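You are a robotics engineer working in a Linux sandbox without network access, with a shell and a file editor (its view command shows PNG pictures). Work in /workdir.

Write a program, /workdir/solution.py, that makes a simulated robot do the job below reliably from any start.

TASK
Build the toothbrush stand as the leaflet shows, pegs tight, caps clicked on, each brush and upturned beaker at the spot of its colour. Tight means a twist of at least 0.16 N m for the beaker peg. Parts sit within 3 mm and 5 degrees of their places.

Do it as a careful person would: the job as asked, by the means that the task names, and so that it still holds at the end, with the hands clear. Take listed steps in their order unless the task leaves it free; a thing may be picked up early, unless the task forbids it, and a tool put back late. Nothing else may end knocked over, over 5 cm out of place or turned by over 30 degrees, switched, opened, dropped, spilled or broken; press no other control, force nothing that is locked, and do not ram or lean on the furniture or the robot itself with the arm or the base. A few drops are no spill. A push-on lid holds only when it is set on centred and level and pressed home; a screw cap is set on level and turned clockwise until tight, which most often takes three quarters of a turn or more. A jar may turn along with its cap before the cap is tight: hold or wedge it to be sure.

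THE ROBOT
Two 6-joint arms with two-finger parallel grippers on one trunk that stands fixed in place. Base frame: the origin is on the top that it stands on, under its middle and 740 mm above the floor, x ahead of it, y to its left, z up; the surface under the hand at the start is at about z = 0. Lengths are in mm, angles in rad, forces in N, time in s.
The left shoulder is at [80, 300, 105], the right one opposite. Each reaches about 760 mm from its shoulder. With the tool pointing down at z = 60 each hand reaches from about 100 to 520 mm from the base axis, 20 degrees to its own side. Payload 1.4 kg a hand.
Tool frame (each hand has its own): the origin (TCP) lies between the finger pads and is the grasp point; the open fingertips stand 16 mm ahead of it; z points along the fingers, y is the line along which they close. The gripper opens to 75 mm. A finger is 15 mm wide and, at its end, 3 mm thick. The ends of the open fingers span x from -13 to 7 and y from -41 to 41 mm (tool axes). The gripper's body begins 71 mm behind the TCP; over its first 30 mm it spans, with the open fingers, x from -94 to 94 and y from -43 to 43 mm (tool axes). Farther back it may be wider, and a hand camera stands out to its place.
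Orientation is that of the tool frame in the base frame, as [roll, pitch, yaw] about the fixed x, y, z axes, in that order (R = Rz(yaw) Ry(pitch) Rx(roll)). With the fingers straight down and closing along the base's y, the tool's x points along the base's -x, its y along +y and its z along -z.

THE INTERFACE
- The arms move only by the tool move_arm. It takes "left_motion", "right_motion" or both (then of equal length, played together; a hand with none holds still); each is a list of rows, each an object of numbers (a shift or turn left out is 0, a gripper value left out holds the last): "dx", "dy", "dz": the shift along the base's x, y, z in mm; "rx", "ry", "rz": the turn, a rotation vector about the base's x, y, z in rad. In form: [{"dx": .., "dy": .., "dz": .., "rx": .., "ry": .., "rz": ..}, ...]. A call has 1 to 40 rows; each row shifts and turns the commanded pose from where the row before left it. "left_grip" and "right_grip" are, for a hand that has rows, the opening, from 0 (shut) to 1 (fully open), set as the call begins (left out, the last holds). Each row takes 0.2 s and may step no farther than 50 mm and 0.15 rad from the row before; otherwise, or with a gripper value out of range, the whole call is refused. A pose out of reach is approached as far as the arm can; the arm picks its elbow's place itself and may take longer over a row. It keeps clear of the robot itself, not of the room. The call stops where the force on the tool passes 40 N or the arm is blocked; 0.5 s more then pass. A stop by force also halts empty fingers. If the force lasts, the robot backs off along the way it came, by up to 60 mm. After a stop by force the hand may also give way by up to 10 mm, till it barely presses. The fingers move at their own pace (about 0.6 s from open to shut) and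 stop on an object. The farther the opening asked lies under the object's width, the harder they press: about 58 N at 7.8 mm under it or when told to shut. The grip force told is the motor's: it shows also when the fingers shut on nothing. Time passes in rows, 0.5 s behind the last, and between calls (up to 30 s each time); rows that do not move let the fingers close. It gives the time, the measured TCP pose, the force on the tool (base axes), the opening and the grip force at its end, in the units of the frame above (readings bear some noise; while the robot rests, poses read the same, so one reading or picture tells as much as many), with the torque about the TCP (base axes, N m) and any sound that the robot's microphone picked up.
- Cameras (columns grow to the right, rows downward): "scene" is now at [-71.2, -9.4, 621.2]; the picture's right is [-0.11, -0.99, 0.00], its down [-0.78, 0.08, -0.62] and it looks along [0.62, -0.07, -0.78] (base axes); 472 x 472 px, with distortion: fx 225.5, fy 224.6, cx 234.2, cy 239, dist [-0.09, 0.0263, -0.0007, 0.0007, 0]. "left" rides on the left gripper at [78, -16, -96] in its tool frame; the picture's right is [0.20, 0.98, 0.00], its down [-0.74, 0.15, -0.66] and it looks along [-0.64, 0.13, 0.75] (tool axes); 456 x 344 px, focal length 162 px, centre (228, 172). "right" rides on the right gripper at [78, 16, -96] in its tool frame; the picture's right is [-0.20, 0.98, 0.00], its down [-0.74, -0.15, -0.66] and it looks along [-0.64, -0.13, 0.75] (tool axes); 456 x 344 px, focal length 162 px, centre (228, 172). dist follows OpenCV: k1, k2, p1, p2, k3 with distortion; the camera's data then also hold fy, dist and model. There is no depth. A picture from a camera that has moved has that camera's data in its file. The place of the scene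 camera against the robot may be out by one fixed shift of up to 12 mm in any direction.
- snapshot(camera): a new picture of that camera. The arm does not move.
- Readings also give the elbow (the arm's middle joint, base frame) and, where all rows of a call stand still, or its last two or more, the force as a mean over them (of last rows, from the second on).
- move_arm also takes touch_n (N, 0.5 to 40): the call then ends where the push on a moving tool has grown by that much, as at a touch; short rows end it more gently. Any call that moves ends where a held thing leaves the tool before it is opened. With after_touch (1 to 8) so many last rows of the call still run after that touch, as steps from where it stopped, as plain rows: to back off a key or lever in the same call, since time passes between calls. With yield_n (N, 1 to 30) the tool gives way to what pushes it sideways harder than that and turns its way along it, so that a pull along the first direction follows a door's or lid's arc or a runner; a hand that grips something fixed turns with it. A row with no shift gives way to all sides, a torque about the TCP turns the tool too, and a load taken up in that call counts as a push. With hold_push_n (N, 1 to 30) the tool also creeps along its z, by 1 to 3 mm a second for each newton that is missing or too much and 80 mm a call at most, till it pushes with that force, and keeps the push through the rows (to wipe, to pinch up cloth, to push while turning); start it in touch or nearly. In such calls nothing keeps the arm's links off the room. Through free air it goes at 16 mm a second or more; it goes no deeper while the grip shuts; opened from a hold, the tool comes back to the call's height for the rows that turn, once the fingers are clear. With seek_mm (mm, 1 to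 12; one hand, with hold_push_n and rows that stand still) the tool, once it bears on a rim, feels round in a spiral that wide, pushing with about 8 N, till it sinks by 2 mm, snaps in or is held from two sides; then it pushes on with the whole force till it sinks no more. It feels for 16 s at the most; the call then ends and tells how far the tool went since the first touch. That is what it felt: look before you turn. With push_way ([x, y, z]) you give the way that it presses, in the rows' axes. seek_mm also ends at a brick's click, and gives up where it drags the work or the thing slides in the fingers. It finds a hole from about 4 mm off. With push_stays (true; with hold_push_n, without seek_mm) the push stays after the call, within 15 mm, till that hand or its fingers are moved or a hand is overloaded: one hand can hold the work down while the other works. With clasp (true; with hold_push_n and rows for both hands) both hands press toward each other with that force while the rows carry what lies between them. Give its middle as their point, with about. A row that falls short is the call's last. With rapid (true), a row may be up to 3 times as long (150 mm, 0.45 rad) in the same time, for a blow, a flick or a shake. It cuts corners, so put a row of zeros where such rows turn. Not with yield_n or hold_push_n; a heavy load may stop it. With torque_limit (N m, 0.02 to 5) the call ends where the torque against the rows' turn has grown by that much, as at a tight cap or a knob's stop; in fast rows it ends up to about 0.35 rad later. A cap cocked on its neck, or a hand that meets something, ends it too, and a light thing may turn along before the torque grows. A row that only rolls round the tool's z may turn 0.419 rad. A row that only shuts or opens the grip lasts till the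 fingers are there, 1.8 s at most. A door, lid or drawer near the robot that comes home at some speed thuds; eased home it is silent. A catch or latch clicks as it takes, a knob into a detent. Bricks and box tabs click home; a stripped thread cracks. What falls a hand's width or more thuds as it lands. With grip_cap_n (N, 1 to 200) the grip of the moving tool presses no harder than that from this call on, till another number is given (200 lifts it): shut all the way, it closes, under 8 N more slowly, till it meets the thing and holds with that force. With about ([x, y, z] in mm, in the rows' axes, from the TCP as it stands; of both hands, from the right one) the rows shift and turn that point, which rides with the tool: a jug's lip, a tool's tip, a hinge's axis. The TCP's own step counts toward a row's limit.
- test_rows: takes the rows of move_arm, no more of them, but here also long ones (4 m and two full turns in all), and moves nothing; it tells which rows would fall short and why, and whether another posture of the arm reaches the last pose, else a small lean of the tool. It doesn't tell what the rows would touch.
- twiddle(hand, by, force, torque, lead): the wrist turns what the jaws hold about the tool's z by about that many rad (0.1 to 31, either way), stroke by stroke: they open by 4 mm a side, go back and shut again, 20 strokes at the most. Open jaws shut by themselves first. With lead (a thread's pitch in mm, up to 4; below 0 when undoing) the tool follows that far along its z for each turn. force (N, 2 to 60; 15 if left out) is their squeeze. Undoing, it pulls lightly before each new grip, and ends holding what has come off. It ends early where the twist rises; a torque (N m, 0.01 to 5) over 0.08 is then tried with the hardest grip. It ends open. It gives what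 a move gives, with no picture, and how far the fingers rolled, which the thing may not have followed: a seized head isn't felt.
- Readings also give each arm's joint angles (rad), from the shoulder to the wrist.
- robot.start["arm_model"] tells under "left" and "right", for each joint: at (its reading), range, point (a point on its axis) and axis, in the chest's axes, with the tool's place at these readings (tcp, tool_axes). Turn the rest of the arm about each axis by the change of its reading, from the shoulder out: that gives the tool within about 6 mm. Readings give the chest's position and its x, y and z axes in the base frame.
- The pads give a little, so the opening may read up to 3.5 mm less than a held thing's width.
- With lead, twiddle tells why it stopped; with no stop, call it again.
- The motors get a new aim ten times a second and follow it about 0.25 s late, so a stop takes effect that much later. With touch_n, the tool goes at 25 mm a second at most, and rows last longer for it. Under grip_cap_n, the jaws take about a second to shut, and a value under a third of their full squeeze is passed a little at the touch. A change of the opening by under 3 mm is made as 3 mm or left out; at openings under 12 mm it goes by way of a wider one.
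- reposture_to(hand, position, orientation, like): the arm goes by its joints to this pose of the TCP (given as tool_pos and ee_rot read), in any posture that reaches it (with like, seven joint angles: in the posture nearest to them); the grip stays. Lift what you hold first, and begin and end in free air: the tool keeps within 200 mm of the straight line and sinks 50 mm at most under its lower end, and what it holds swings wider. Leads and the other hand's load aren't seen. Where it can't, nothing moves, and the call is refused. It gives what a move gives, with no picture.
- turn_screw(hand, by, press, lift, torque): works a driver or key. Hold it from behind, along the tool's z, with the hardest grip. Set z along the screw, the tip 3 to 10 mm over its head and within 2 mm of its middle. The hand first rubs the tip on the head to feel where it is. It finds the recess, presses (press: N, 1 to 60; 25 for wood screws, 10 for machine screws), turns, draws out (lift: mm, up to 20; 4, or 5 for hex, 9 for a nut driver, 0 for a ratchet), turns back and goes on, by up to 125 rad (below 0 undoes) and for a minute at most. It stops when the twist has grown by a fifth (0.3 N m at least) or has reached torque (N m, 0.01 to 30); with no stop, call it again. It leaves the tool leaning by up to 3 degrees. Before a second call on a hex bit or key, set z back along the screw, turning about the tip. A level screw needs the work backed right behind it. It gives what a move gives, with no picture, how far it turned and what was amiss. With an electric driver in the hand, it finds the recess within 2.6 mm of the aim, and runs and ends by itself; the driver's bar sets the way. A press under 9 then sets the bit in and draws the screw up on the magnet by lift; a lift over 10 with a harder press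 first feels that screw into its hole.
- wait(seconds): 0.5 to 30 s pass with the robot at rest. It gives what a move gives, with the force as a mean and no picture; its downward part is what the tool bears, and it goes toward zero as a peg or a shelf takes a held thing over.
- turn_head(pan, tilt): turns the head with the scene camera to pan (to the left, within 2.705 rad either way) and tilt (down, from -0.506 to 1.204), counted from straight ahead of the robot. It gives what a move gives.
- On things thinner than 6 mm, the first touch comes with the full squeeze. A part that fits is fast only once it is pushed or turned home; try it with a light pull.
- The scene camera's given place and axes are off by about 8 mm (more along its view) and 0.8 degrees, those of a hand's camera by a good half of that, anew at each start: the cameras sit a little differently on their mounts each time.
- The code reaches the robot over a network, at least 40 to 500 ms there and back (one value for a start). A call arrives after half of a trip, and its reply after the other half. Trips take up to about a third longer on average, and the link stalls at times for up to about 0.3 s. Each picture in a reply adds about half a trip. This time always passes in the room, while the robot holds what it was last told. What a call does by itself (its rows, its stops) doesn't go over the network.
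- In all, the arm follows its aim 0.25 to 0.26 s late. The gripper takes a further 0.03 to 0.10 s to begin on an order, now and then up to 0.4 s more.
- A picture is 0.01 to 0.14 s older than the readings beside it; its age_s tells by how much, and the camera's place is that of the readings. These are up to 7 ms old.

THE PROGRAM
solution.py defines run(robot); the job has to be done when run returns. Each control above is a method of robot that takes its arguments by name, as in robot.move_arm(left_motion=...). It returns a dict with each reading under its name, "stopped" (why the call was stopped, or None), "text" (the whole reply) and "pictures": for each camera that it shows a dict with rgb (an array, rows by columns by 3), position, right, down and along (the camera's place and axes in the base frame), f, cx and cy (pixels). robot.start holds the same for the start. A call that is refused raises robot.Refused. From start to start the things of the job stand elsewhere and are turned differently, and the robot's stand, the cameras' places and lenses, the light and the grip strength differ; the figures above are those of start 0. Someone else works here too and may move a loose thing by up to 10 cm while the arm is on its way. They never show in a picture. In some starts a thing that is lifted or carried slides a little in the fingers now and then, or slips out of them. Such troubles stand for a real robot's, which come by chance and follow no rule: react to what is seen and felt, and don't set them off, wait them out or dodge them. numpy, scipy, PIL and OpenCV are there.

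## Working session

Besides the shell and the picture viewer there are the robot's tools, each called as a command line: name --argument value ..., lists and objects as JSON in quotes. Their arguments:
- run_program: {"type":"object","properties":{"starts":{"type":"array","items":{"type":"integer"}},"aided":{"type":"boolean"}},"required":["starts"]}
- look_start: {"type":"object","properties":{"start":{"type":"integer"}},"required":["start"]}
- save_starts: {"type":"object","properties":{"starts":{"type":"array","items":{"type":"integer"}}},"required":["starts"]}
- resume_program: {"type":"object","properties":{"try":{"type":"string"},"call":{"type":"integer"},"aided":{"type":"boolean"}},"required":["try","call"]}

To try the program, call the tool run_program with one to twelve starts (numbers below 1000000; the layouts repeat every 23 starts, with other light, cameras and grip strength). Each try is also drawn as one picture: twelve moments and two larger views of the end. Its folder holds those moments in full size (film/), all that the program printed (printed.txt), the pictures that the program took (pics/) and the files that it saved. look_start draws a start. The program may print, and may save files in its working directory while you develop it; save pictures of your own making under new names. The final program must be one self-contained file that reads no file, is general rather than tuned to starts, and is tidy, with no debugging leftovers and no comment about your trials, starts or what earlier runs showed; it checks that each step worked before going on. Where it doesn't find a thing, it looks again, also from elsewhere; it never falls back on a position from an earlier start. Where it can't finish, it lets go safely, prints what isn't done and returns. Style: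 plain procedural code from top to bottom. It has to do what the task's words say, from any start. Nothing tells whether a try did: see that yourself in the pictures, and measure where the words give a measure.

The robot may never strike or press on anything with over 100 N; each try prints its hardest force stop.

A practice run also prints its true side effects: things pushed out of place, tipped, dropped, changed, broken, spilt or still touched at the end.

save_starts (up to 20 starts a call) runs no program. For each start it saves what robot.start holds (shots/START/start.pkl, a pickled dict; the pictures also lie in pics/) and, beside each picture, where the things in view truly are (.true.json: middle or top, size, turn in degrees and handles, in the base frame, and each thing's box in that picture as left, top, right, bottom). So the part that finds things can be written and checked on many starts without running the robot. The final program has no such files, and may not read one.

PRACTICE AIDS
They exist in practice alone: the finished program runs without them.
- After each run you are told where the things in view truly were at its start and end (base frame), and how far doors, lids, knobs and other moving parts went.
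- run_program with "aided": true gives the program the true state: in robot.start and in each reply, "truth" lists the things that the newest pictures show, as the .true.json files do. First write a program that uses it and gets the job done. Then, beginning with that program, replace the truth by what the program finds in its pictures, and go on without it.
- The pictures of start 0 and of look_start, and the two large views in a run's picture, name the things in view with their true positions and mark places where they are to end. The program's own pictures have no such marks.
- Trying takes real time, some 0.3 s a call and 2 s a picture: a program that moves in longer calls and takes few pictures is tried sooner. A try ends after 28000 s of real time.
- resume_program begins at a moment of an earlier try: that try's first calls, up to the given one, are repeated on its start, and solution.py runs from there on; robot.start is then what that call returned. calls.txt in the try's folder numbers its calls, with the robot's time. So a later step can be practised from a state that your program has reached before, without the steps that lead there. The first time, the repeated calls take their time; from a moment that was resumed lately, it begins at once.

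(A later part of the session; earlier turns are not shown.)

```bash
cd /workdir; grep -n "" runs/029_start46/glides.txt | tail -150 | cut -c1-200 | sed 's/  */ /g; s/glide//' | sed -n 1,95p
```

```text
183:  [ -0.3 -40.3 -25. -13.3 49.7 -27.1] [ 8.8 53.5 37.7 22.8 -58.6 40. ] [ 1. 1. 1. 1. -1. 1.] [ 2. 48. 19. 12. -49. 73.] [0. 2.9 4.8 0. 0. 0. ]
184:  [ -1.2 -38.1 -24.3 -10.7 49.2 -36. ] [ 8.9 51.3 37. 20.2 -58. 48.9] [ 0. 1. 1. 1. -1. 1.] [ 1. 48. 19. 9. -50. 73.] [0. 3. 4.8 0. 0. 0. ]
185:  [ 0.3 -35.2 -24.4 -2. 52.4 -70.8] [ 8.2 48.4 37. 11.5 -61.2 83.7] [ 1. 1. 1. 1. -1. 1.] [ 2. 46. 18. 6. -49. 81.] [0. 3. 4.8 0. 0. 0. ]
186:  [-3.1 4.4 2.3 0.8 1.1 1.3] [ -6.6 8.7 -17.5 8.7 -5.1 6.8] [-1. 1. -1. 1. 0. 0.] [ -2. 8. -165. 157. 0. -2.] [0. 3. 4.8 0. 0. 0. ]
187:  [-1.1 13. -7.6 1.4 6.7 1.8] [ 9.6 -1.6 20.3 -14.1 -15.5 11. ] [ 1. 1. 1. -1. -1. 1.] [-1450. 103. 183. -43. -278. 2511.] [ 0. 3.6 4.5 -0.3 0.1 0. ]
188:  [-3.9 13.6 -1.7 1.8 2. -2.1] [ 12.4 -20.2 17.4 -15. -13.5 14.2] [ 1. -1. 1. -1. -1. 1.] [ 35. -35. 171. -161. -23. 27.] [ 0. 3.3 4.3 -0.3 0.1 0. ]
189:  [ 0.1 1.2 -0.6 -5.2 0. -6. ] [ 9.9 -17.7 16.9 -8.8 -12.3 9.7] [ 1. 0. 1. -1. -1. 0.] [ 6. -1. 47. -55. -10. 3.] [ 0. 3.2 4.3 -0.3 0.1 0. ]
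190:  [ 1.1 5.1 -0.7 -1.8 -0.8 2.1] [ 8.9 -17.1 -15.4 11. -11. 4.8] [ 1. -1. -1. 1. 0. 0.] [ 2. -31. -75. 105. -0. 2.] [ 0. 3.2 4.4 -0.3 0.1 0. ]
191:  [-8.5 -3.1 8. 5.7 -1.4 -5.5] [ 18.5 -11. 8.6 4.3 13.6 18.5] [ 1. -1. 1. 1. 1. 1.] [ 707. -159. -334. 213. -57. 640.] [0. 2.3 4.7 0.1 0.2 0. ]
192:  [19.8 -4.6 0.4 -4.4 9.3 5.4] [-20.4 17.1 11.9 -7. -19.9 -20.7] [-1. 1. 1. -1. -1. -1.] [-1921. 343. 575. -879. -533. -1628.] [0. 4.8 5.6 0.9 0.2 0. ]
193:  [-12.8 4.6 6. -1.8 2.5 1.5] [ 4.4 2.3 10.6 -10.1 -14.8 17.4] [-1. 1. 1. -1. -1. 0.] [-3. 24. 13. -4. -9. -4.] [0. 2.5 4.7 0. 0.2 0. ]
194:  [ 0.1 0.7 6.9 -4.6 2.2 0.3] [13.2 4.3 7.3 -6.6 10.1 14.8] [ 1. 1. 1. -1. 1. 1.] [ 0. -18. 65. -46. -4. 20.] [0. 2.5 4.8 0. 0.2 0. ]
195:  [-3.4 2.4 3.8 1. 2.2 -2.6] [ 17.2 2.6 10.4 -12.2 10.2 18.3] [ 0. 1. 1. -1. 0. 0.] [ -1. -8. 272. -272. -2. -1.] [0. 2.4 4.8 0. 0.2 0. ]
196:  [ 1.2 5.6 -5.7 7. 2.3 1.9] [ 12.2 -0.6 18.4 -18.5 10. 13.2] [ 1. 1. 1. -1. 1. 1.] [ -0. 1. 32. -38. -2. -1.] [0. 2.5 4.8 0. 0.2 0. ]
197:  [-0. 2.2 1.3 2. -1.3 1.2] [ -5. 2.8 -17.2 5.6 13.5 -13.6] [-1. 1. -1. 1. 1. -1.] [ -94. 1. -180. 216. 4. -101.] [ 0. 2.5 4.8 -0. 0.2 0. ]
198:  [-0.8 -3.4 7.9 -7.8 4.5 -4.6] [ 12. -14.6 -17.9 22.4 11.3 22. ] [ 1. -1. -1. 1. 1. 1.] [1915. -342. -559. 861. 527. 1638.] [-0. 1. 4.4 0.9 -0. -0. ]
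199:  [ 7.7 -8.5 2.8 -2.6 9.4 9. ] [-12.8 13.5 9.9 -9. 2.8 6.2] [-1. 1. 1. -1. 1. 1.] [ -583. 556. -544. -282. 68. -2423.] [0. 7.1 5.1 0.3 0.1 0. ]
200:  [ 7.3 -3.4 -4. 0.5 6.3 12.5] [ 6.1 11.8 16.7 -11. -1. 2.6] [ 1. 1. 1. -1. 0. 1.] [ 22. 42. 74. -117. 0. 17.] [0. 7.4 5.1 0.3 0.1 0. ]
201:  [ 1.6 -0.8 -7.3 3.4 4.3 7.4] [ 8.9 10.6 21.6 -14.2 -0.8 -1.5] [ 1. 1. 1. -1. 0. 0.] [ 5. 16. 31. -44. -2. -2.] [0. 7.5 5.1 0.3 0.1 0. ]
202:  [ 1.6 9.3 2.5 -8.2 2.1 3.4] [ 6.1 -22.2 -18.9 15. -1.6 -5.5] [ 0. -1. -1. 1. 0. 0.] [ 1. -11. -82. 92. 0. 1.] [0. 7.5 5.1 0.3 0.1 0. ]
203:  [-1.3 1.7 7.8 8.1 -0.7 0.4] [ 11.1 8.4 9.4 2. -12.6 9.7] [ 1. 1. 1. 1. -1. 1.] [1748. 249. -816. 436. 108. 457.] [0. 8.9 4.7 0.5 0.1 0. ]
204:  [ 23.8 -0.4 -0.5 -21. 20.3 21.9] [-32.2 14.8 12.7 11.3 -34.6 -39.3] [-1. 1. 1. -1. -1. -1.] [-2191. -84. 493. 115. -879. -494.] [0. 0.9 4.9 0.4 0.3 0. ]
205:  [-2. 28. -4.3 13.6 -0.8 -4. ] [ 12.3 -40.9 21.5 -25.7 9.2 14. ] [ 1. -1. 1. -1. 1. 1.] [ 6. -20. 55. -53. 5. 9.] [0. 9. 4.8 0.4 0.1 0. ]
206:  [ 1. 12.7 8.3 -6.1 4.2 2.2] [ 9.3 -3.3 10.7 -11.5 4.6 9.4] [ 1. 1. 1. -1. 1. 1.] [ 4. -34. 71. -62. -1. 6.] [0. 8.9 4.9 0.4 0.1 0. ]
207:  [ 1.4 10.1 6.2 -1.1 4.8 5.1] [ 9. -22.9 12.8 -16.5 2.8 3.7] [ 1. -1. 1. -1. 0. 0.] [ 2. -95. 397. -328. -3. 1.] [0. 8.7 5.3 0.5 0.1 0. ]
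208:  [-4.8 -1.5 -8.8 9.7 -2.9 -3.5] [ 15.1 10.9 25.3 -26.8 11.6 15.1] [ 1. 1. 1. -1. 1. 1.] [ 2. -4. 19. -22. -2. -1.] [0. 8.6 5.3 0.5 0.1 0. ]
209:  [ 0.5 2.5 -16. 16.5 7.8 1. ] [ 9.9 6.9 32.5 -33.6 1. 10.6] [ 1. 1. 1. -1. 1. 1.] [ 10. 2. 7. -10. 4. 7.] [0. 8.6 5.3 0.5 0.1 0. ]
210:  [-4.1 8.2 0.4 -4.1 -1.9 -4.4] [ -4. -25. -17.8 11. -11.4 -8.5] [-1. -1. -1. 1. -1. -1.] [ -21. -47. -101. 152. -7. -20.] [0. 8.3 5.2 0.5 0.1 0. ]
211:  [-5.1 16.1 0.7 6.3 -3.7 -2.9] [ 16.7 -1.8 -13.8 -16. 17.7 22.1] [ 1. 1. -1. -1. 1. 1.] [2174. 84. -505. -89. 858. 484.] [0. 1.2 4.4 0.9 0. 0. ]
212:  [ 9.9 7.7 -1.8 -7.1 10.7 1.2] [-16.4 1.6 18.2 -10. -23.2 10.4] [-1. 1. 1. -1. -1. 1.] [-1874. -758. 777. -196. -459. -387.] [0. 2.7 5.4 0.6 0.2 0. ]
213:  [ 4.1 10.7 -3.1 -5.3 1.1 7.1] [ 6.2 -1.3 20.3 -9. 7.6 4.5] [ 1. 1. 1. -1. 1. 1.] [ 159. 81. 141. -317. 78. 162.] [0. 3.5 5.5 0.7 0.2 0. ]
214:  [ 5.5 6.7 -6. 5. 8.5 -0.3] [ 3.2 -1. 24.4 -17.1 -0.2 9. ] [ 1. 1. 1. -1. 1. 1.] [ 19. 15. 17. -41. 4. 7.] [0. 3.7 5.5 0.7 0.2 0. ]
215:  [ 1.8 3.6 0.4 -11.3 8.7 6.3] [ 4.7 -0.2 -17.9 19.9 -10.2 -3.7] [ 1. 1. -1. 1. 0. 0.] [ 3. -2. -236. 238. 1. 2.] [0. 3.7 5.5 0.7 0.2 0. ]
216:  [-17.7 -7.1 18.7 -1.5 -22.7 -12.6] [ 23.4 -13.1 2.1 17. 27.6 1.5] [ 1. -1. 1. 1. 1. -1.] [1803. 235. -528. 576. 1237. 1709.] [-0. 4.8 4.9 0.4 -0.3 -0. ]
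217:  [15.1 -9.8 1.9 -8.2 12.4 -1.8] [-29.8 -6.8 10.5 -4. -34.2 -23. ] [-1. -1. 1. -1. -1. -1.] [-1624. -445. 773. -413. -184. -774.] [ 0. -0.7 5.4 1. 0. 0. ]
218:  [-13.3 -4.5 11.2 -4.9 -18.3 -12.5] [ 26.1 -15.6 9.6 -9.2 32.3 21.4] [ 1. -1. 1. -1. 1. 1.] [ 21. -3. 24. -34. 21. 14.] [-0. 4.8 4.9 0.4 -0.3 -0. ]
219:  [ -3.3 -10.3 10.4 -7.6 -9.7 -5.3] [20.6 13.7 5.9 -4.6 23.7 14.1] [ 1. 1. 1. -1. 1. 1.] [ 16. -1. 42. -30. 16. 15.] [-0. 4.8 5. 0.4 -0.3 -0. ]
220:  [-2.2 -0.5 3.6 -5.9 -8.1 -4.6] [ 19.5 -17.9 12.7 -6.3 22.2 13.5] [ 1. -1. 1. -1. 1. 1.] [ 8. -41. 304. -261. 11. 10.] [-0. 4.7 5.2 0.4 -0.3 -0. ]
221:  [ -0.7 -6.9 10. -10.6 -7.2 -5.6] [18.9 10.3 4.9 0.8 21.3 16.3] [ 1. 1. 1. -1. 1. 1.] [ 4. 1. 47. -41. 9. 9.] [-0. 4.6 5.2 0.4 -0.3 -0. ]
222:  [-1.6 -7.3 7.8 -4.6 -8.2 -7.2] [ 19.4 10.7 -25.5 19.3 22.2 17.9] [ 0. 1. -1. 1. 1. 1.] [ 1. 7. -10. 11. 7. 6.] [-0. 4.6 5.2 0.4 -0.3 -0. ]
223:  [ -5.2 -10.9 4.9 -5.2 -11.7 -6.3] [23.3 14.2 10. -4.6 25.7 17. ] [ 1. 1. 1. -1. 1. 1.] [ 6. 8. 26. -27. 11. 12.] [-0. 4.6 5.2 0.4 -0.3 -0. ]
224:  [ -1.6 -14.4 5.9 0.6 -6.7 -8. ] [ 19.8 17.7 -23.5 15.9 20.7 18.7] [ 1. 1. -1. 1. 1. 1.] [ 195. -2. -242. 408. 52. 248.] [-0. 4.2 5. 0.3 -0.3 -0. ]
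225:  [ 3. 5.8 3.3 -4.3 5.5 -0.1] [ 10.6 2.8 -16.7 22. 9.9 20.5] [ 1. 1. -1. 1. 1. 1.] [1617. 436. -779. 415. 179. 781.] [-0. 1.1 4.4 0.9 -0. -0. ]
226:  [ 9.2 5.4 -2. -4.1 8.4 7.2] [-19.6 -23.6 17. -5.7 -25.3 -18.3] [-1. -1. 1. -1. -1. -1.] [-2000. -536. 587. -649. -1220. -1732.] [0. 1. 5.6 0.9 0.1 0. ]
227:  [ 12.1 10.5 -14. 14.1 12.9 3. ] [ 6.7 -7.1 29.7 -22.3 3.8 10.9] [ 1. 1. 1. -1. 1. 1.] [ 130. 160. 87. -284. 97. 102.] [0. 2.3 5.7 0.9 0.1 0. ]
228:  [ 9.1 7.9 -0.4 -4.7 1.4 4. ] [ 4.9 -5.9 21.8 -9.1 -21.6 6.1] [ 1. 1. 1. -1. -1. 0.] [ 5. 30. 21. -61. -10. -0.] [0. 2.5 5.7 0.9 0.1 0. ]
229:  [-1.2 8.1 -5.3 -8.2 -2.9 -0.3] [-12.9 -28.4 -14.7 24.4 -17.8 -13.7] [-1. -1. -1. 1. -1. -1.] [-36. -48. -12. 64. -21. -23.] [0. 2.3 5.7 0.9 0.1 0. ]
230:  [ 4.6 8.3 3.1 -2.1 4.1 1. ] [ 5.8 -7.1 18.4 -9.8 7.5 11.7] [ 1. 1. 1. -1. 1. 1.] [ 23. 32. 15. -48. 19. 16.] [0. 2.5 5.7 0.9 0.1 0. ]
231:  [ 4.1 1.7 -12.1 3.2 4.6 8.7] [-17.7 -25.2 -5.8 16.3 -24.2 -22.6] [-1. -1. -1. 1. -1. -1.] [-26. -47. -17. 61. -19. -16.] [0. 2.2 5.7 0.9 0.1 0. ]
232:  [ 6.9 7.5 -5.7 0.4 12.8 8.8] [ 1.7 -6.8 26. -11.5 -2.9 3.5] [ 1. 1. 1. -1. 1. 1.] [ 18. 38. 21. -59. 12. 7.] [0. 2.5 5.7 0.9 0.1 0. ]
233:  [ 5.5 10.5 -7.5 7.2 5.6 4.7] [ 0.3 -10.1 -5.6 11. -3.4 0.4] [ 1. 1. -1. 1. 0. 0.] [ 2. -5. -235. 240. 2. 2.] [0. 2.6 5.7 0.9 0.1 0. ]
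234:  [-30.7 -3.1 2.7 -4.1 -29.4 -20. ] [ 34.3 3.4 -12.8 19.4 35.3 28.7] [ 1. 1. -1. 1. 1. 1.] [1602. 91. -383. 635. 1162. 1236.] [-0. 2.5 5. 0.6 -0.3 -0. ]
235:  [ -6.2 5.3 -11.3 12.9 3.5 -11.6] [-12.2 -1.3 22.9 -21.9 9.8 -12.5] [-1. 0. 1. -1. 1. -1.] [-1371. -1. 577. -606. 284. -184.] [-0. 2.3 5.7 0.9 -0.1 -0. ]
236:  [-12.6 -11.2 7.9 1.3 -10.3 -4.9] [ 24.3 -13. 14.7 -12.6 27. 21.7] [ 1. -1. 1. -1. 1. 1.] [ 32. -5. 35. -26. 30. 22.] [-0. 2.4 5.1 0.6 -0.3 -0. ]
237:  [-13. -6. 11.4 -10.1 -11.7 -8.4] [29.7 7.5 8. -1.7 32.6 27.1] [ 1. 1. 1. -1. 1. 1.] [ 19. 7. 44. -31. 12. 15.] [-0. 2.5 5.1 0.6 -0.3 -0. ]
238:  [-14.5 -9.3 7.2 -8.6 -10.3 -3.3] [ 31.1 -10.4 12.2 -3.2 31.2 22.1] [ 1. -1. 1. -1. 1. 1.] [ 19. -46. 288. -240. 14. 15.] [-0. 2.3 5.4 0.6 -0.3 -0. ]
239:  [ -5.5 -10.1 13.7 -12.8 -4.7 -6.3] [25.1 11.6 2.8 4.4 29.7 26.3] [ 1. 1. 1. -1. 1. 1.] [ 12. 9. 43. -38. 5. 2.] [-0. 2.3 5.4 0.6 -0.3 -0. ]
240:  [-7.9 -8.1 11.6 -7.7 -5. -3.8] [ 27.5 9.6 -22.8 24.7 30. 23.9] [ 1. 1. -1. 1. 1. 1.] [ 6. 10. -14. 13. 5. 7.] [-0. 2.3 5.4 0.6 -0.3 -0. ]
241:  [-10.3 -4.6 0.4 -1.2 -2.2 -4.2] [29.9 6.1 16.1 -7.1 27.3 24.2] [ 1. 1. 1. -1. 1. 1.] [ 13. 8. 21. -22. 6. 9.] [-0. 2.3 5.4 0.6 -0.3 -0. ]
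242:  [-10.7 -7.8 3.2 -7.3 -1.4 -8.6] [30.3 9.3 13.3 -1.1 26.4 28.7] [ 1. 1. 1. -1. 1. 1.] [18. 9. -7. 16. 3. 14.] [-0. 2.3 5.4 0.6 -0.3 -0. ]
243:  [-12.8 -7.8 3.8 -10.6 -6.8 -8.3] [32.4 9.3 12.7 2.2 31.8 28.4] [ 1. 1. 1. -1. 1. 1.] [17. 8. -9. 19. 4. 15.] [-0. 2.3 5.4 0.6 -0.3 -0. ]
244:  [-12.9 -10. 5.4 -8.6 -6.5 -8.3] [32.5 11.5 11.1 0.2 31.5 28.4] [ 1. 1. 1. -1. 1. 1.] [15. 7. -7. 19. 6. 11.] [-0. 2.3 5.4 0.6 -0.3 -0. ]
245:  [-10.3 -12.2 14.7 -10.4 2.5 -15.6] [ 29.9 13.7 -25.9 30.4 22.5 35.6] [ 1. 1. -1. 1. 1. 1.] [ 284. 27. -230. 501. 95. 399.] [-0. 2. 5. 0.3 -0.4 -0. ]
246:  [ 5.7 -12.2 -2.4 5.5 -12.3 6.3] [ 6.7 -0.5 -12.3 14. -14. 14.1] [ 1. -1. -1. 1. -1. 1.] [1379. -14. -573. 597. -295. 197.] [0. 0.9 4.4 0.9 0. 0. ]
247:  [-7.2 11.7 -9.3 6.3 -9.5 -4.5] [ -8.1 -27.7 25.8 -14.6 -12. -12.9] [-1. -1. 1. -1. -1. -1.] [-1472. -396. 326. -632. -912. -1340.] [0. 0.2 5.7 1. 0. 0. ]
248:  [12.7 21.9 -8.1 4. 19.6 15.4] [ 8.6 -15.5 28.3 -14.9 4.4 10.9] [ 1. 1. 1. -1. 1. 1.] [ 15. 191. 94. -291. 15. 9.] [0. 1.6 5.8 1. 0. 0. ]
249:  [-0.4 18.1 -8.5 6.6 -2.2 0.1] [-12. -14.2 31.9 -19. -15.4 -15.7] [-1. 1. 1. -1. -1. -1.] [ -8. 25. 17. -58. -15. -15.] [0. 1.9 5.8 1. 0. 0. ]
250:  [-6.2 14.2 -6.4 3.2 -5.2 -2.8] [ -4.7 -11.9 -10.6 20.9 -7.7 -11. ] [ 0. 1. -1. 1. 0. 0.] [ 0. 2. -239. 238. 0. 0.] [0. 2. 5.8 1. 0. 0. ]
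251:  [-12.2 -10.3 19.8 -5.4 -11.6 -9.6] [28.5 11.7 7. 28.2 27.8 29.7] [1. 1. 1. 1. 1. 1.] [1263. 327. -560. 703. 852. 1064.] [-0. 3.5 5. 0.5 -0.3 -0. ]
252:  [ 0.4 3.8 -0.9 0.6 5.7 -11.5] [-16.3 2.5 17. -14.7 6.1 -7.9] [-1. 1. 1. -1. 1. -1.] [-1195. 53. 529. -522. 501. -112.] [-0. 2.5 5.6 0.9 -0.2 -0. ]
253:  [-10.1 -5. 19. -20.7 -7.8 -9.9] [29.5 10.5 7.9 5.6 28.7 33.9] [ 1. 1. 1. -1. 1. 1.] [ 15. 9. 12. -16. 13. 20.] [-0. 3.6 5.1 0.5 -0.3 -0. ]
254:  [ -8. -7.1 12.7 -16.1 -6.8 -6.3] [29.2 12.6 6.6 7.1 30.8 34.2] [ 1. 1. 1. -1. 1. 1.] [ 13. 4. 30. -10. 9. 24.] [-0. 3.6 5.1 0.5 -0.3 -0. ]
255:  [ -7.1 -6.6 8.2 -13.5 -1.6 0.9] [ 28.3 -14. 11. 4.4 25.6 27. ] [ 1. -1. 1. -1. 1. 1.] [ 13. -31. 282. -242. 9. 13.] [-0. 3.5 5.3 0.5 -0.3 -0. ]
256:  [ -6.5 -5.1 6.6 -14.7 -7.7 -5.3] [28.8 10.6 9.4 9.3 32.3 32.9] [ 1. 1. 1. -1. 1. 1.] [ 10. 11. 42. -34. 6. 7.] [-0. 3.5 5.3 0.5 -0.3 -0. ]
257:  [-6.5 -6. 8.6 -8.1 -7.3 -4.9] [ 28.9 11.5 -23.1 33. 31.9 32.5] [ 1. 1. -1. 1. 1. 1.] [ 7. 7. -8. 16. 8. 6.] [-0. 3.5 5.2 0.5 -0.3 -0. ]
258:  [-8.6 -3.6 -0.4 -5. -1.5 -7.7] [30.9 9.1 16.4 -0.4 26.1 35.3] [ 1. 1. 1. -1. 1. 1.] [ 12. 10. 21. -16. 10. 14.] [-0. 3.6 5.2 0.4 -0.3 -0. ]
259:  [-6.5 1.9 -3.1 -4.7 0.3 -2.3] [28.8 3.6 19. -0.7 24.3 29.9] [ 1. 1. 1. -1. 1. 1.] [14. 2. -3. 14. 1. 14.] [-0. 3.6 5.2 0.4 -0.3 -0. ]
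260:  [-7.3 -3.5 -5.3 2.5 -6.9 -0.3] [29.6 9. 21.2 -7.9 31.5 27.9] [ 1. 1. 1. -1. 1. 1.] [ 9. -2. 0. 14. -0. 7.] [-0. 3.5 5.2 0.4 -0.3 -0. ]
261:  [-7.5 1.3 -5.8 1. -5.2 -6.7] [29.8 4.2 21.8 -6.5 29.8 34.3] [ 1. 1. 1. -1. 1. 1.] [7. 4. 2. 4. 9. 0.] [-0. 3.6 5.2 0.4 -0.3 -0. ]
262:  [-9.3 -6.5 -0.1 7.8 -0.2 -3. ] [ 31.6 12. -14.4 19.2 24.8 30.5] [ 1. 1. -1. 1. 1. 1.] [ 236. 25. -225. 462. 57. 345.] [-0. 3.4 4.9 0.2 -0.4 -0. ]
263:  [-1.8 4. -4.3 4.1 -6.2 2. ] [ 11.9 -11.8 -9.4 13.2 -15.1 15.9] [ 1. -1. -1. 1. -1. 1.] [1194. -48. -531. 516. -495. 121.] [0. 1. 4.4 0.9 0. 0. ]
264:  [ -3.5 32.1 -17.6 10.3 -3.5 -9.7] [ -8.7 -24. 33.6 -15.7 -13.3 -5.9] [-1. 1. 1. -1. -1. -1.] [-1776. -548. 455. -664. -1135. -1624.] [0. 0.5 5.7 1. 0.1 0. ]
265:  [11.2 24.7 -9.7 8.3 17.6 14.1] [ 11.8 -16.6 32.7 -17.8 7. 14.7] [ 1. 1. 1. -1. 1. 1.] [ 89. 163. 100. -297. 73. 68.] [0. 1.8 5.8 1. 0. 0. ]
266:  [ 1.3 17. -5.8 8. -2.9 -0.9] [ 9.8 -12.2 32.7 -20.8 -12.4 -10.8] [ 0. 1. 1. -1. -1. -1.] [ -0. 19. 18. -61. -12. -10.] [0. 2.1 5.7 1. 0.1 0. ]
267:  [ -7.4 18. -19.1 8.9 -2.6 -1.2] [ -3.4 -36. 4.6 14.9 -11.6 -10.2] [-1. -1. -1. 1. -1. -1.] [-14. -63. -9. 54. -7. -8.] [0. 1.8 5.8 1. 0.1 0. ]
268:  [ 3.9 18.2 -4.1 5. 5.6 5.5] [ 14.6 -15.3 33.3 -21. 12. 17.6] [ 1. 1. 1. -1. 1. 1.] [ 19. 27. 28. -65. 12. 9.] [0. 2.1 5.8 1. 0.1 0. ]
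269:  [ 2.7 13.1 -12.7 9.3 1.3 -0.9] [-10.6 -38.4 4. 11. -14.5 -9.9] [-1. -1. -1. 1. -1. -1.] [-16. -64. -9. 55. -15. -13.] [0. 1.8 5.8 1. 0.1 0. ]
270:  [ 1.7 22.9 -7.1 3. 2.2 2.5] [ 15.2 -21.2 38. -21.1 13.2 18.4] [ 1. 1. 1. -1. 1. 1.] [ 9. 32. 21. -65. 8. 8.] [0. 2.1 5.8 1. 0.1 0. ]
271:  [ 7.5 16.6 -5.5 5.1 15.1 6.8] [ 6.6 -15.5 0.3 11.5 -3.1 6.2] [ 0. 1. -1. 1. 0. 0.] [ 1. -1. -238. 239. 1. 1.] [0. 2.2 5.8 1. 0. 0. ]
272:  [-21.1 -15.9 19.1 -14.2 -16.7 -14.7] [12.1 16.5 14.6 -5. 3. 34.6] [-1. 1. 1. -1. -1. 1.] [1532. 565. -813. 770. 1011. 1273.] [-0. 5.5 4.9 0.4 -0.3 -0. ]
273:  [ 3.2 9.4 2.5 -1.2 -1.9 0.5] [-19.3 -4.6 14. -13.2 11.5 -15.3] [-1. 1. 1. -1. 1. -1.] [-772. 26. 548. -158. 657. -418.] [-0. 2.1 5.2 0.5 -0.3 -0. ]
274:  [-10.3 -8.5 20.4 -11.1 -19.5 -4.8] [26.5 15.5 13.3 -8.1 34. 30.6] [ 1. 1. 1. -1. 1. 1.] [18. 11. 16. -6. 18. 24.] [-0. 5.6 5. 0.4 -0.3 -0. ]
275:  [ -7.6 -10.3 20.2 -17.6 -12.3 -2.7] [27. 17.3 5.4 2.8 26.8 28. ] [ 1. 1. 1. -1. 1. 0.] [ 15. 6. 30. -26. 13. 5.] [-0. 5.6 5. 0.4 -0.3 -0. ]
276:  [ -6.1 -20.4 21.6 -21.9 -9.8 -0.8] [ 25.5 -10.3 4. 7.1 24.3 28.5] [ 1. -1. 1. -1. 1. 1.] [ 12. -27. 284. -252. 14. 8.] [-0. 5.4 5.2 0.4 -0.3 -0. ]
277:  [ -7.7 -14.1 6.8 -6.9 -15. -4.2] [28.9 21.1 10.1 -2. 29.5 32.2] [ 1. 1. 1. -1. 1. 1.] [ 10. 27. 26. -22. 16. 14.] [-0. 5.5 5.2 0.4 -0.3 -0. ]
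```

```bash
cd /workdir/dev; cat > t34.py <<'E'
from h import *
from scipy.optimize import least_squares
S=load()
for run in sys.argv[1:]:
    D={0:[],1:[]}
    for f in sorted(glob.glob('/workdir/runs/%s/st_*.pkl'%run)):
        W=pickle.load(open(f,'rb'))[0]
        for k,a in enumerate(W['arms']):
            if not a.held and (not D[k] or np.abs(D[k][-1][1]-a.joints).max()>.02): D[k].append((a.command,a.joints,a.shoulder,int(f[-8:-4])))
    for k in D:
      for half in (0,1):
        E=D[k][2:];E=E[:len(E)//2] if half==0 else E[len(E)//2:]
        C=np.array([e[0] for e in E]);J=np.array([e[1] for e in E]);sh=E[0][2]
        def res(p,free):
            d=p[:6]*free*[1,1,1,1e-3,1e-3,1e-3];C2=S.pose_of(S.twist(d)[:3,:3]@C[:,:3,:3],C[:,:3,3]+d[:3])
            r=(S.solve(sh,C2)-J)*1e3-p[6:12]
            return np.r_[np.nan_to_num(np.abs(r)-p[12:]).ravel(),p[:6]*[.1,.1,.1,.03,.03,.03],p[6:12]*.3]
        o=[least_squares(res,np.r_[np.zeros(12),[12]*6],args=(fr,),loss='soft_l1',f_scale=3) for fr in (0,1)]
        print(run[-2:],'LR'[k],len(E),'cost %.0f -> %.0f'%(o[0].cost,o[1].cost),'d',o[1].x[:6].round(1),'b',o[1].x[6:12].round(0),'f',o[1].x[12:].round(0))
E
export OMP_NUM_THREADS=1; python t34.py 029_start{38,40,46,50} > ../v/a1.txt & python t34.py 029_start{59,60,62,66} > ../v/a2.txt; wait; cat ../v/a1.txt ../v/a2.txt | sed 's/  */ /g'; grep -h "^      #" ../runs/029_start46/log.txt | cut -c1-200 | head -20
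```

```text
38 L 26 cost 1049 -> 935 d [-0.6 -0.2 -0.6 -1.5 -0.7 -4.5] b [ 0. 3. 2. -4. 1. 5.] f [ 9. 13. 13. 10. 11. 12.]
38 L 27 cost 1304 -> 1138 d [-0.2 0.5 0.3 4.3 1.3 -2.7] b [-1. 5. -8. 2. 1. 0.] f [ 8. 14. 16. 13. 15. 12.]
38 R 20 cost 1145 -> 969 d [ 1.1 -0.8 0.8 2.1 -1.5 -1.4] b [-1. 6. -5. -1. -1. -2.] f [ 6. 12. 15. 15. 17. 12.]
38 R 21 cost 1055 -> 736 d [ 2.4 -0.8 0.7 2.2 2.4 -2.3] b [ -1. 7. -10. -1. -5. 5.] f [ 5. 17. 19. 15. 16. 10.]
40 L 18 cost 938 -> 754 d [ 0.3 -0.9 -2.3 2.9 1.1 -0. ] b [-1. -3. 9. -8. -1. -1.] f [ 8. 14. 13. 11. 12. 14.]
40 L 18 cost 963 -> 640 d [ 0.7 -2. -0.1 -1.2 2.3 3.8] b [-0. 3. -2. 1. 0. -5.] f [ 5. 9. 14. 15. 15. 14.]
40 R 26 cost 1427 -> 1245 d [ 1.5 -0.5 -1.4 -2.4 1.5 0.6] b [ 1. 3. -0. -4. -0. -1.] f [ 8. 17. 14. 14. 14. 15.]
40 R 27 cost 1815 -> 1487 d [-1.6 -0.2 1. -2.9 7.7 1.5] b [ 2. -0. -8. 9. 1. -1.] f [ 9. 13. 17. 14. 15. 11.]
46 L 24 cost 972 -> 893 d [ 1. -1.1 1.3 -6.4 -3.9 -3.2] b [ 1. -7. -6. -1. 5. 5.] f [ 8. 16. 16. 9. 13. 13.]
46 L 24 cost 1360 -> 1018 d [ 1.3 -1.3 4.1 0.5 -0.8 -6.3] b [ -3. 7. -19. 11. -3. 6.] f [ 8. 8. 18. 15. 18. 12.]
46 R 27 cost 1519 -> 1288 d [ 0.9 -0.9 -1. -0.2 2.5 -9.2] b [-3. 9. 3. -6. -1. 5.] f [ 7. 12. 14. 11. 11. 10.]
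46 R 27 cost 3004 -> 1059 d [ 4.6 -1.4 2.5 0.1 11.8 6.7] b [ 2. 4. -11. 8. -6. -6.] f [ 8. 7. 13. 10. 12. 10.]
50 L 21 cost 1059 -> 1010 d [-0.1 -0.2 0.1 1.2 2.4 2.5] b [ 1. 3. -3. -0. -1. -2.] f [10. 13. 14. 14. 12. 12.]
50 L 21 cost 1116 -> 926 d [-1.3 -1.9 -1.4 3. 3.8 -2. ] b [-3. -5. 13. -9. -1. -2.] f [ 8. 7. 9. 15. 12. 12.]
50 R 23 cost 1065 -> 830 d [ 1. -1.3 -1. -0.3 -1.7 1.6] b [-3. -1. 1. -3. -3. -5.] f [10. 13. 14. 14. 11. 12.]
50 R 23 cost 2209 -> 1340 d [ 4.3 -1. 2.6 2.1 5.9 5.4] b [ 2. 11. -16. 9. -2. -4.] f [ 6. 10. 16. 14. 13. 11.]
59 L 25 cost 1151 -> 1045 d [-0. -0.6 0. 2.1 -0.5 -3.7] b [-1. -2. 1. -1. 0. 2.] f [ 9. 12. 13. 12. 11. 12.]
59 L 26 cost 1277 -> 947 d [ 3.1 2.4 1.2 10. -4.1 9.6] b [ 5. 1. -3. -11. -6. 0.] f [ 6. 8. 9. 8. 15. 9.]
59 R 22 cost 1032 -> 967 d [-0.7 0.2 -0.1 -1.3 2.4 -1.8] b [ 0. -1. -3. 0. -1. 4.] f [ 8. 10. 16. 12. 12. 15.]
59 R 23 cost 1200 -> 1004 d [-1.2 -1.7 0.7 -1.5 8.1 -4.8] b [ 2. 10. -11. 8. -2. 3.] f [ 5. 6. 15. 13. 13. 14.]
60 L 22 cost 1419 -> 1190 d [ 2.9 2.4 -1. 6.4 -5.7 0.2] b [ 7. 1. -1. 6. -1. 7.] f [10. 17. 15. 15. 13. 10.]
60 L 22 cost 1819 -> 1264 d [ 3.8 -0.4 -1.8 4.2 -11. 8.1] b [ -4. 2. 17. -6. -12. 4.] f [15. 16. 12. 17. 11. 12.]
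60 R 28 cost 1088 -> 1057 d [ 0.4 0.2 -0.3 1.3 -0.7 -2.4] b [-1. 1. 2. -5. -1. 2.] f [10. 16. 13. 11. 12. 12.]
60 R 29 cost 1988 -> 1422 d [ 0.3 2.4 -0.3 3. 7.5 10.3] b [ 9. 8. -10. 9. 3. -12.] f [ 7. 11. 14. 10. 12. 8.]
62 L 28 cost 1654 -> 1289 d [-0.8 -1.8 -1.6 1.8 2. -2.3] b [-2. -1. 0. -6. 3. 1.] f [ 9. 16. 16. 14. 14. 11.]
62 L 29 cost 1551 -> 952 d [ 1.7 -0.9 1.7 1.7 0.8 4.5] b [ 0. 1. -4. 2. 0. -5.] f [ 9. 12. 13. 13. 16. 13.]
62 R 32 cost 1883 -> 1582 d [ 1. 0. 1.1 1. -4.1 8.8] b [ -1. -1. 6. -5. -4. -10.] f [ 8. 14. 14. 13. 13. 12.]
62 R 33 cost 2675 -> 1237 d [ 4.1 -0.2 5.4 -0.7 -3.8 1.7] b [ 6. 7. -9. 1. 6. -5.] f [ 7. 7. 14. 17. 13. 7.]
66 L 31 cost 2148 -> 1833 d [-3.2 -0.7 -1.9 -0.4 6. 0.4] b [-1. -1. 4. -2. 3. 1.] f [ 7. 15. 14. 15. 12. 7.]
66 L 32 cost 2753 -> 1228 d [-4.4 -0.5 -3.1 2.1 1.1 5.5] b [ 6. -2. 6. -8. 1. -1.] f [ 6. 11. 15. 18. 11. 9.]
66 R 34 cost 2034 -> 1852 d [ 0.1 0.6 1.4 -1.3 1.4 -0. ] b [ 0. 3. -8. 4. 2. -1.] f [ 8. 8. 16. 11. 12. 15.]
66 R 34 cost 2204 -> 1310 d [ 1. 0.7 -1. -0.7 12.7 0. ] b [-1. 7. -6. 4. -4. -1.] f [ 6. 5. 17. 12. 14. 13.]
      #146 move_arm None ['heard: snap']
      #171 move_arm None ['heard: snap']
      #262 move_arm None ["right hand out of reach, approached as far as the arm can: row 3 (row 3: the arm would meet the robot's body; short by 4.0 mm and 0.0 rad)"]
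      #265 move_arm None ["right hand out of reach, approached as far as the arm can: row 4 (row 4: the arm would meet the robot's body; short by 3.0 mm and 0.0 rad)"]
      #267 move_arm None ["right hand out of reach, approached as far as the arm can: row 2 (row 2: the arm would meet the robot's body; short by 4.0 mm and 0.0 rad)"]
      #269 move_arm None ["right hand out of reach, approached as far as the arm can: row 3 (row 3: the arm would meet the robot's body; short by 4.0 mm and 0.0 rad)"]
      #271 move_arm None ["right hand out of reach, approached as far as the arm can: row 2 (row 2: the arm would meet the robot's body; short by 6.0 mm and 0.017 rad)"]
      #273 move_arm None ["right hand out of reach, approached as far as the arm can: row 2 (row 2: the arm would meet the robot's body; short by 4.0 mm and 0.017 rad)"]
      #275 move_arm None ["right hand out of reach, approached as far as the arm can: row 1 (row 1: the arm would meet the robot's body; short by 4.0 mm and 0.017 rad)"]
      #277 move_arm None ["right hand out of reach, approached as far as the arm can: row 2 (row 2: the arm would meet the robot's body; short by 5.0 mm and 0.017 rad)"]
```

```bash
cd /workdir; for r in 38 40 46 50 59 60 62 66; do echo == $r; grep -h "^      #" runs/029_start$r/log.txt | grep -v "heard: snap'\]" | cut -c1-170 | sed 's/out of reach, approached as far as the arm can/OOR/' | awk 'NR<=4; END{print NR}'; grep -c reposture runs/029_start$r/calls.txt; done; grep -B1 -A1 reposture runs/029_start46/calls.txt | cut -c1-250 | head -12; sed -n 20,24p runs/029_start46/calls.txt | cut -c1-400
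```

```text
== 38
      #373 move_arm None ['left hand OOR: row 6 (row 6: joint 4 at its end (1 is at the shoulder); short by 4.0 mm and 0.0 rad)
1
1
== 40
      #370 move_arm None ['right hand OOR: row 5 (row 5: joint 4 at its end (1 is at the shoulder); short by 11.0 mm and 0.052 
1
1
== 46
      #262 move_arm None ["right hand OOR: row 3 (row 3: the arm would meet the robot's body; short by 4.0 mm and 0.0 rad)"]
      #265 move_arm None ["right hand OOR: row 4 (row 4: the arm would meet the robot's body; short by 3.0 mm and 0.0 rad)"]
      #267 move_arm None ["right hand OOR: row 2 (row 2: the arm would meet the robot's body; short by 4.0 mm and 0.0 rad)"]
      #269 move_arm None ["right hand OOR: row 3 (row 3: the arm would meet the robot's body; short by 4.0 mm and 0.0 rad)"]
8
8
== 50
0
0
== 59
0
0
== 60
      #128 move_arm stopped in row 7 (right hand): the held thing left the tool; the commanded pose is now the measured one ['stopped in row 7 (right hand): the held thin
      #139 move_arm stopped in row 6 (right hand): the held thing left the tool; the commanded pose is now the measured one ['stopped in row 6 (right hand): the held thin
2
0
== 62
0
0
== 66
0
0
262 617.5 s move_arm
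263 618.4 s reposture_to
264 618.6 s snapshot
265 620.6 s move_arm
266 621.5 s reposture_to
267 622.6 s move_arm
268 623.5 s reposture_to
269 624.8 s move_arm
270 625.7 s reposture_to
271 626.9 s move_arm
272 627.8 s reposture_to
273 628.9 s move_arm
20 50.6 s snapshot
21 55.0 s move_arm
22 55.2 s snapshot
23 58.5 s move_arm
24 58.7 s snapshot
```

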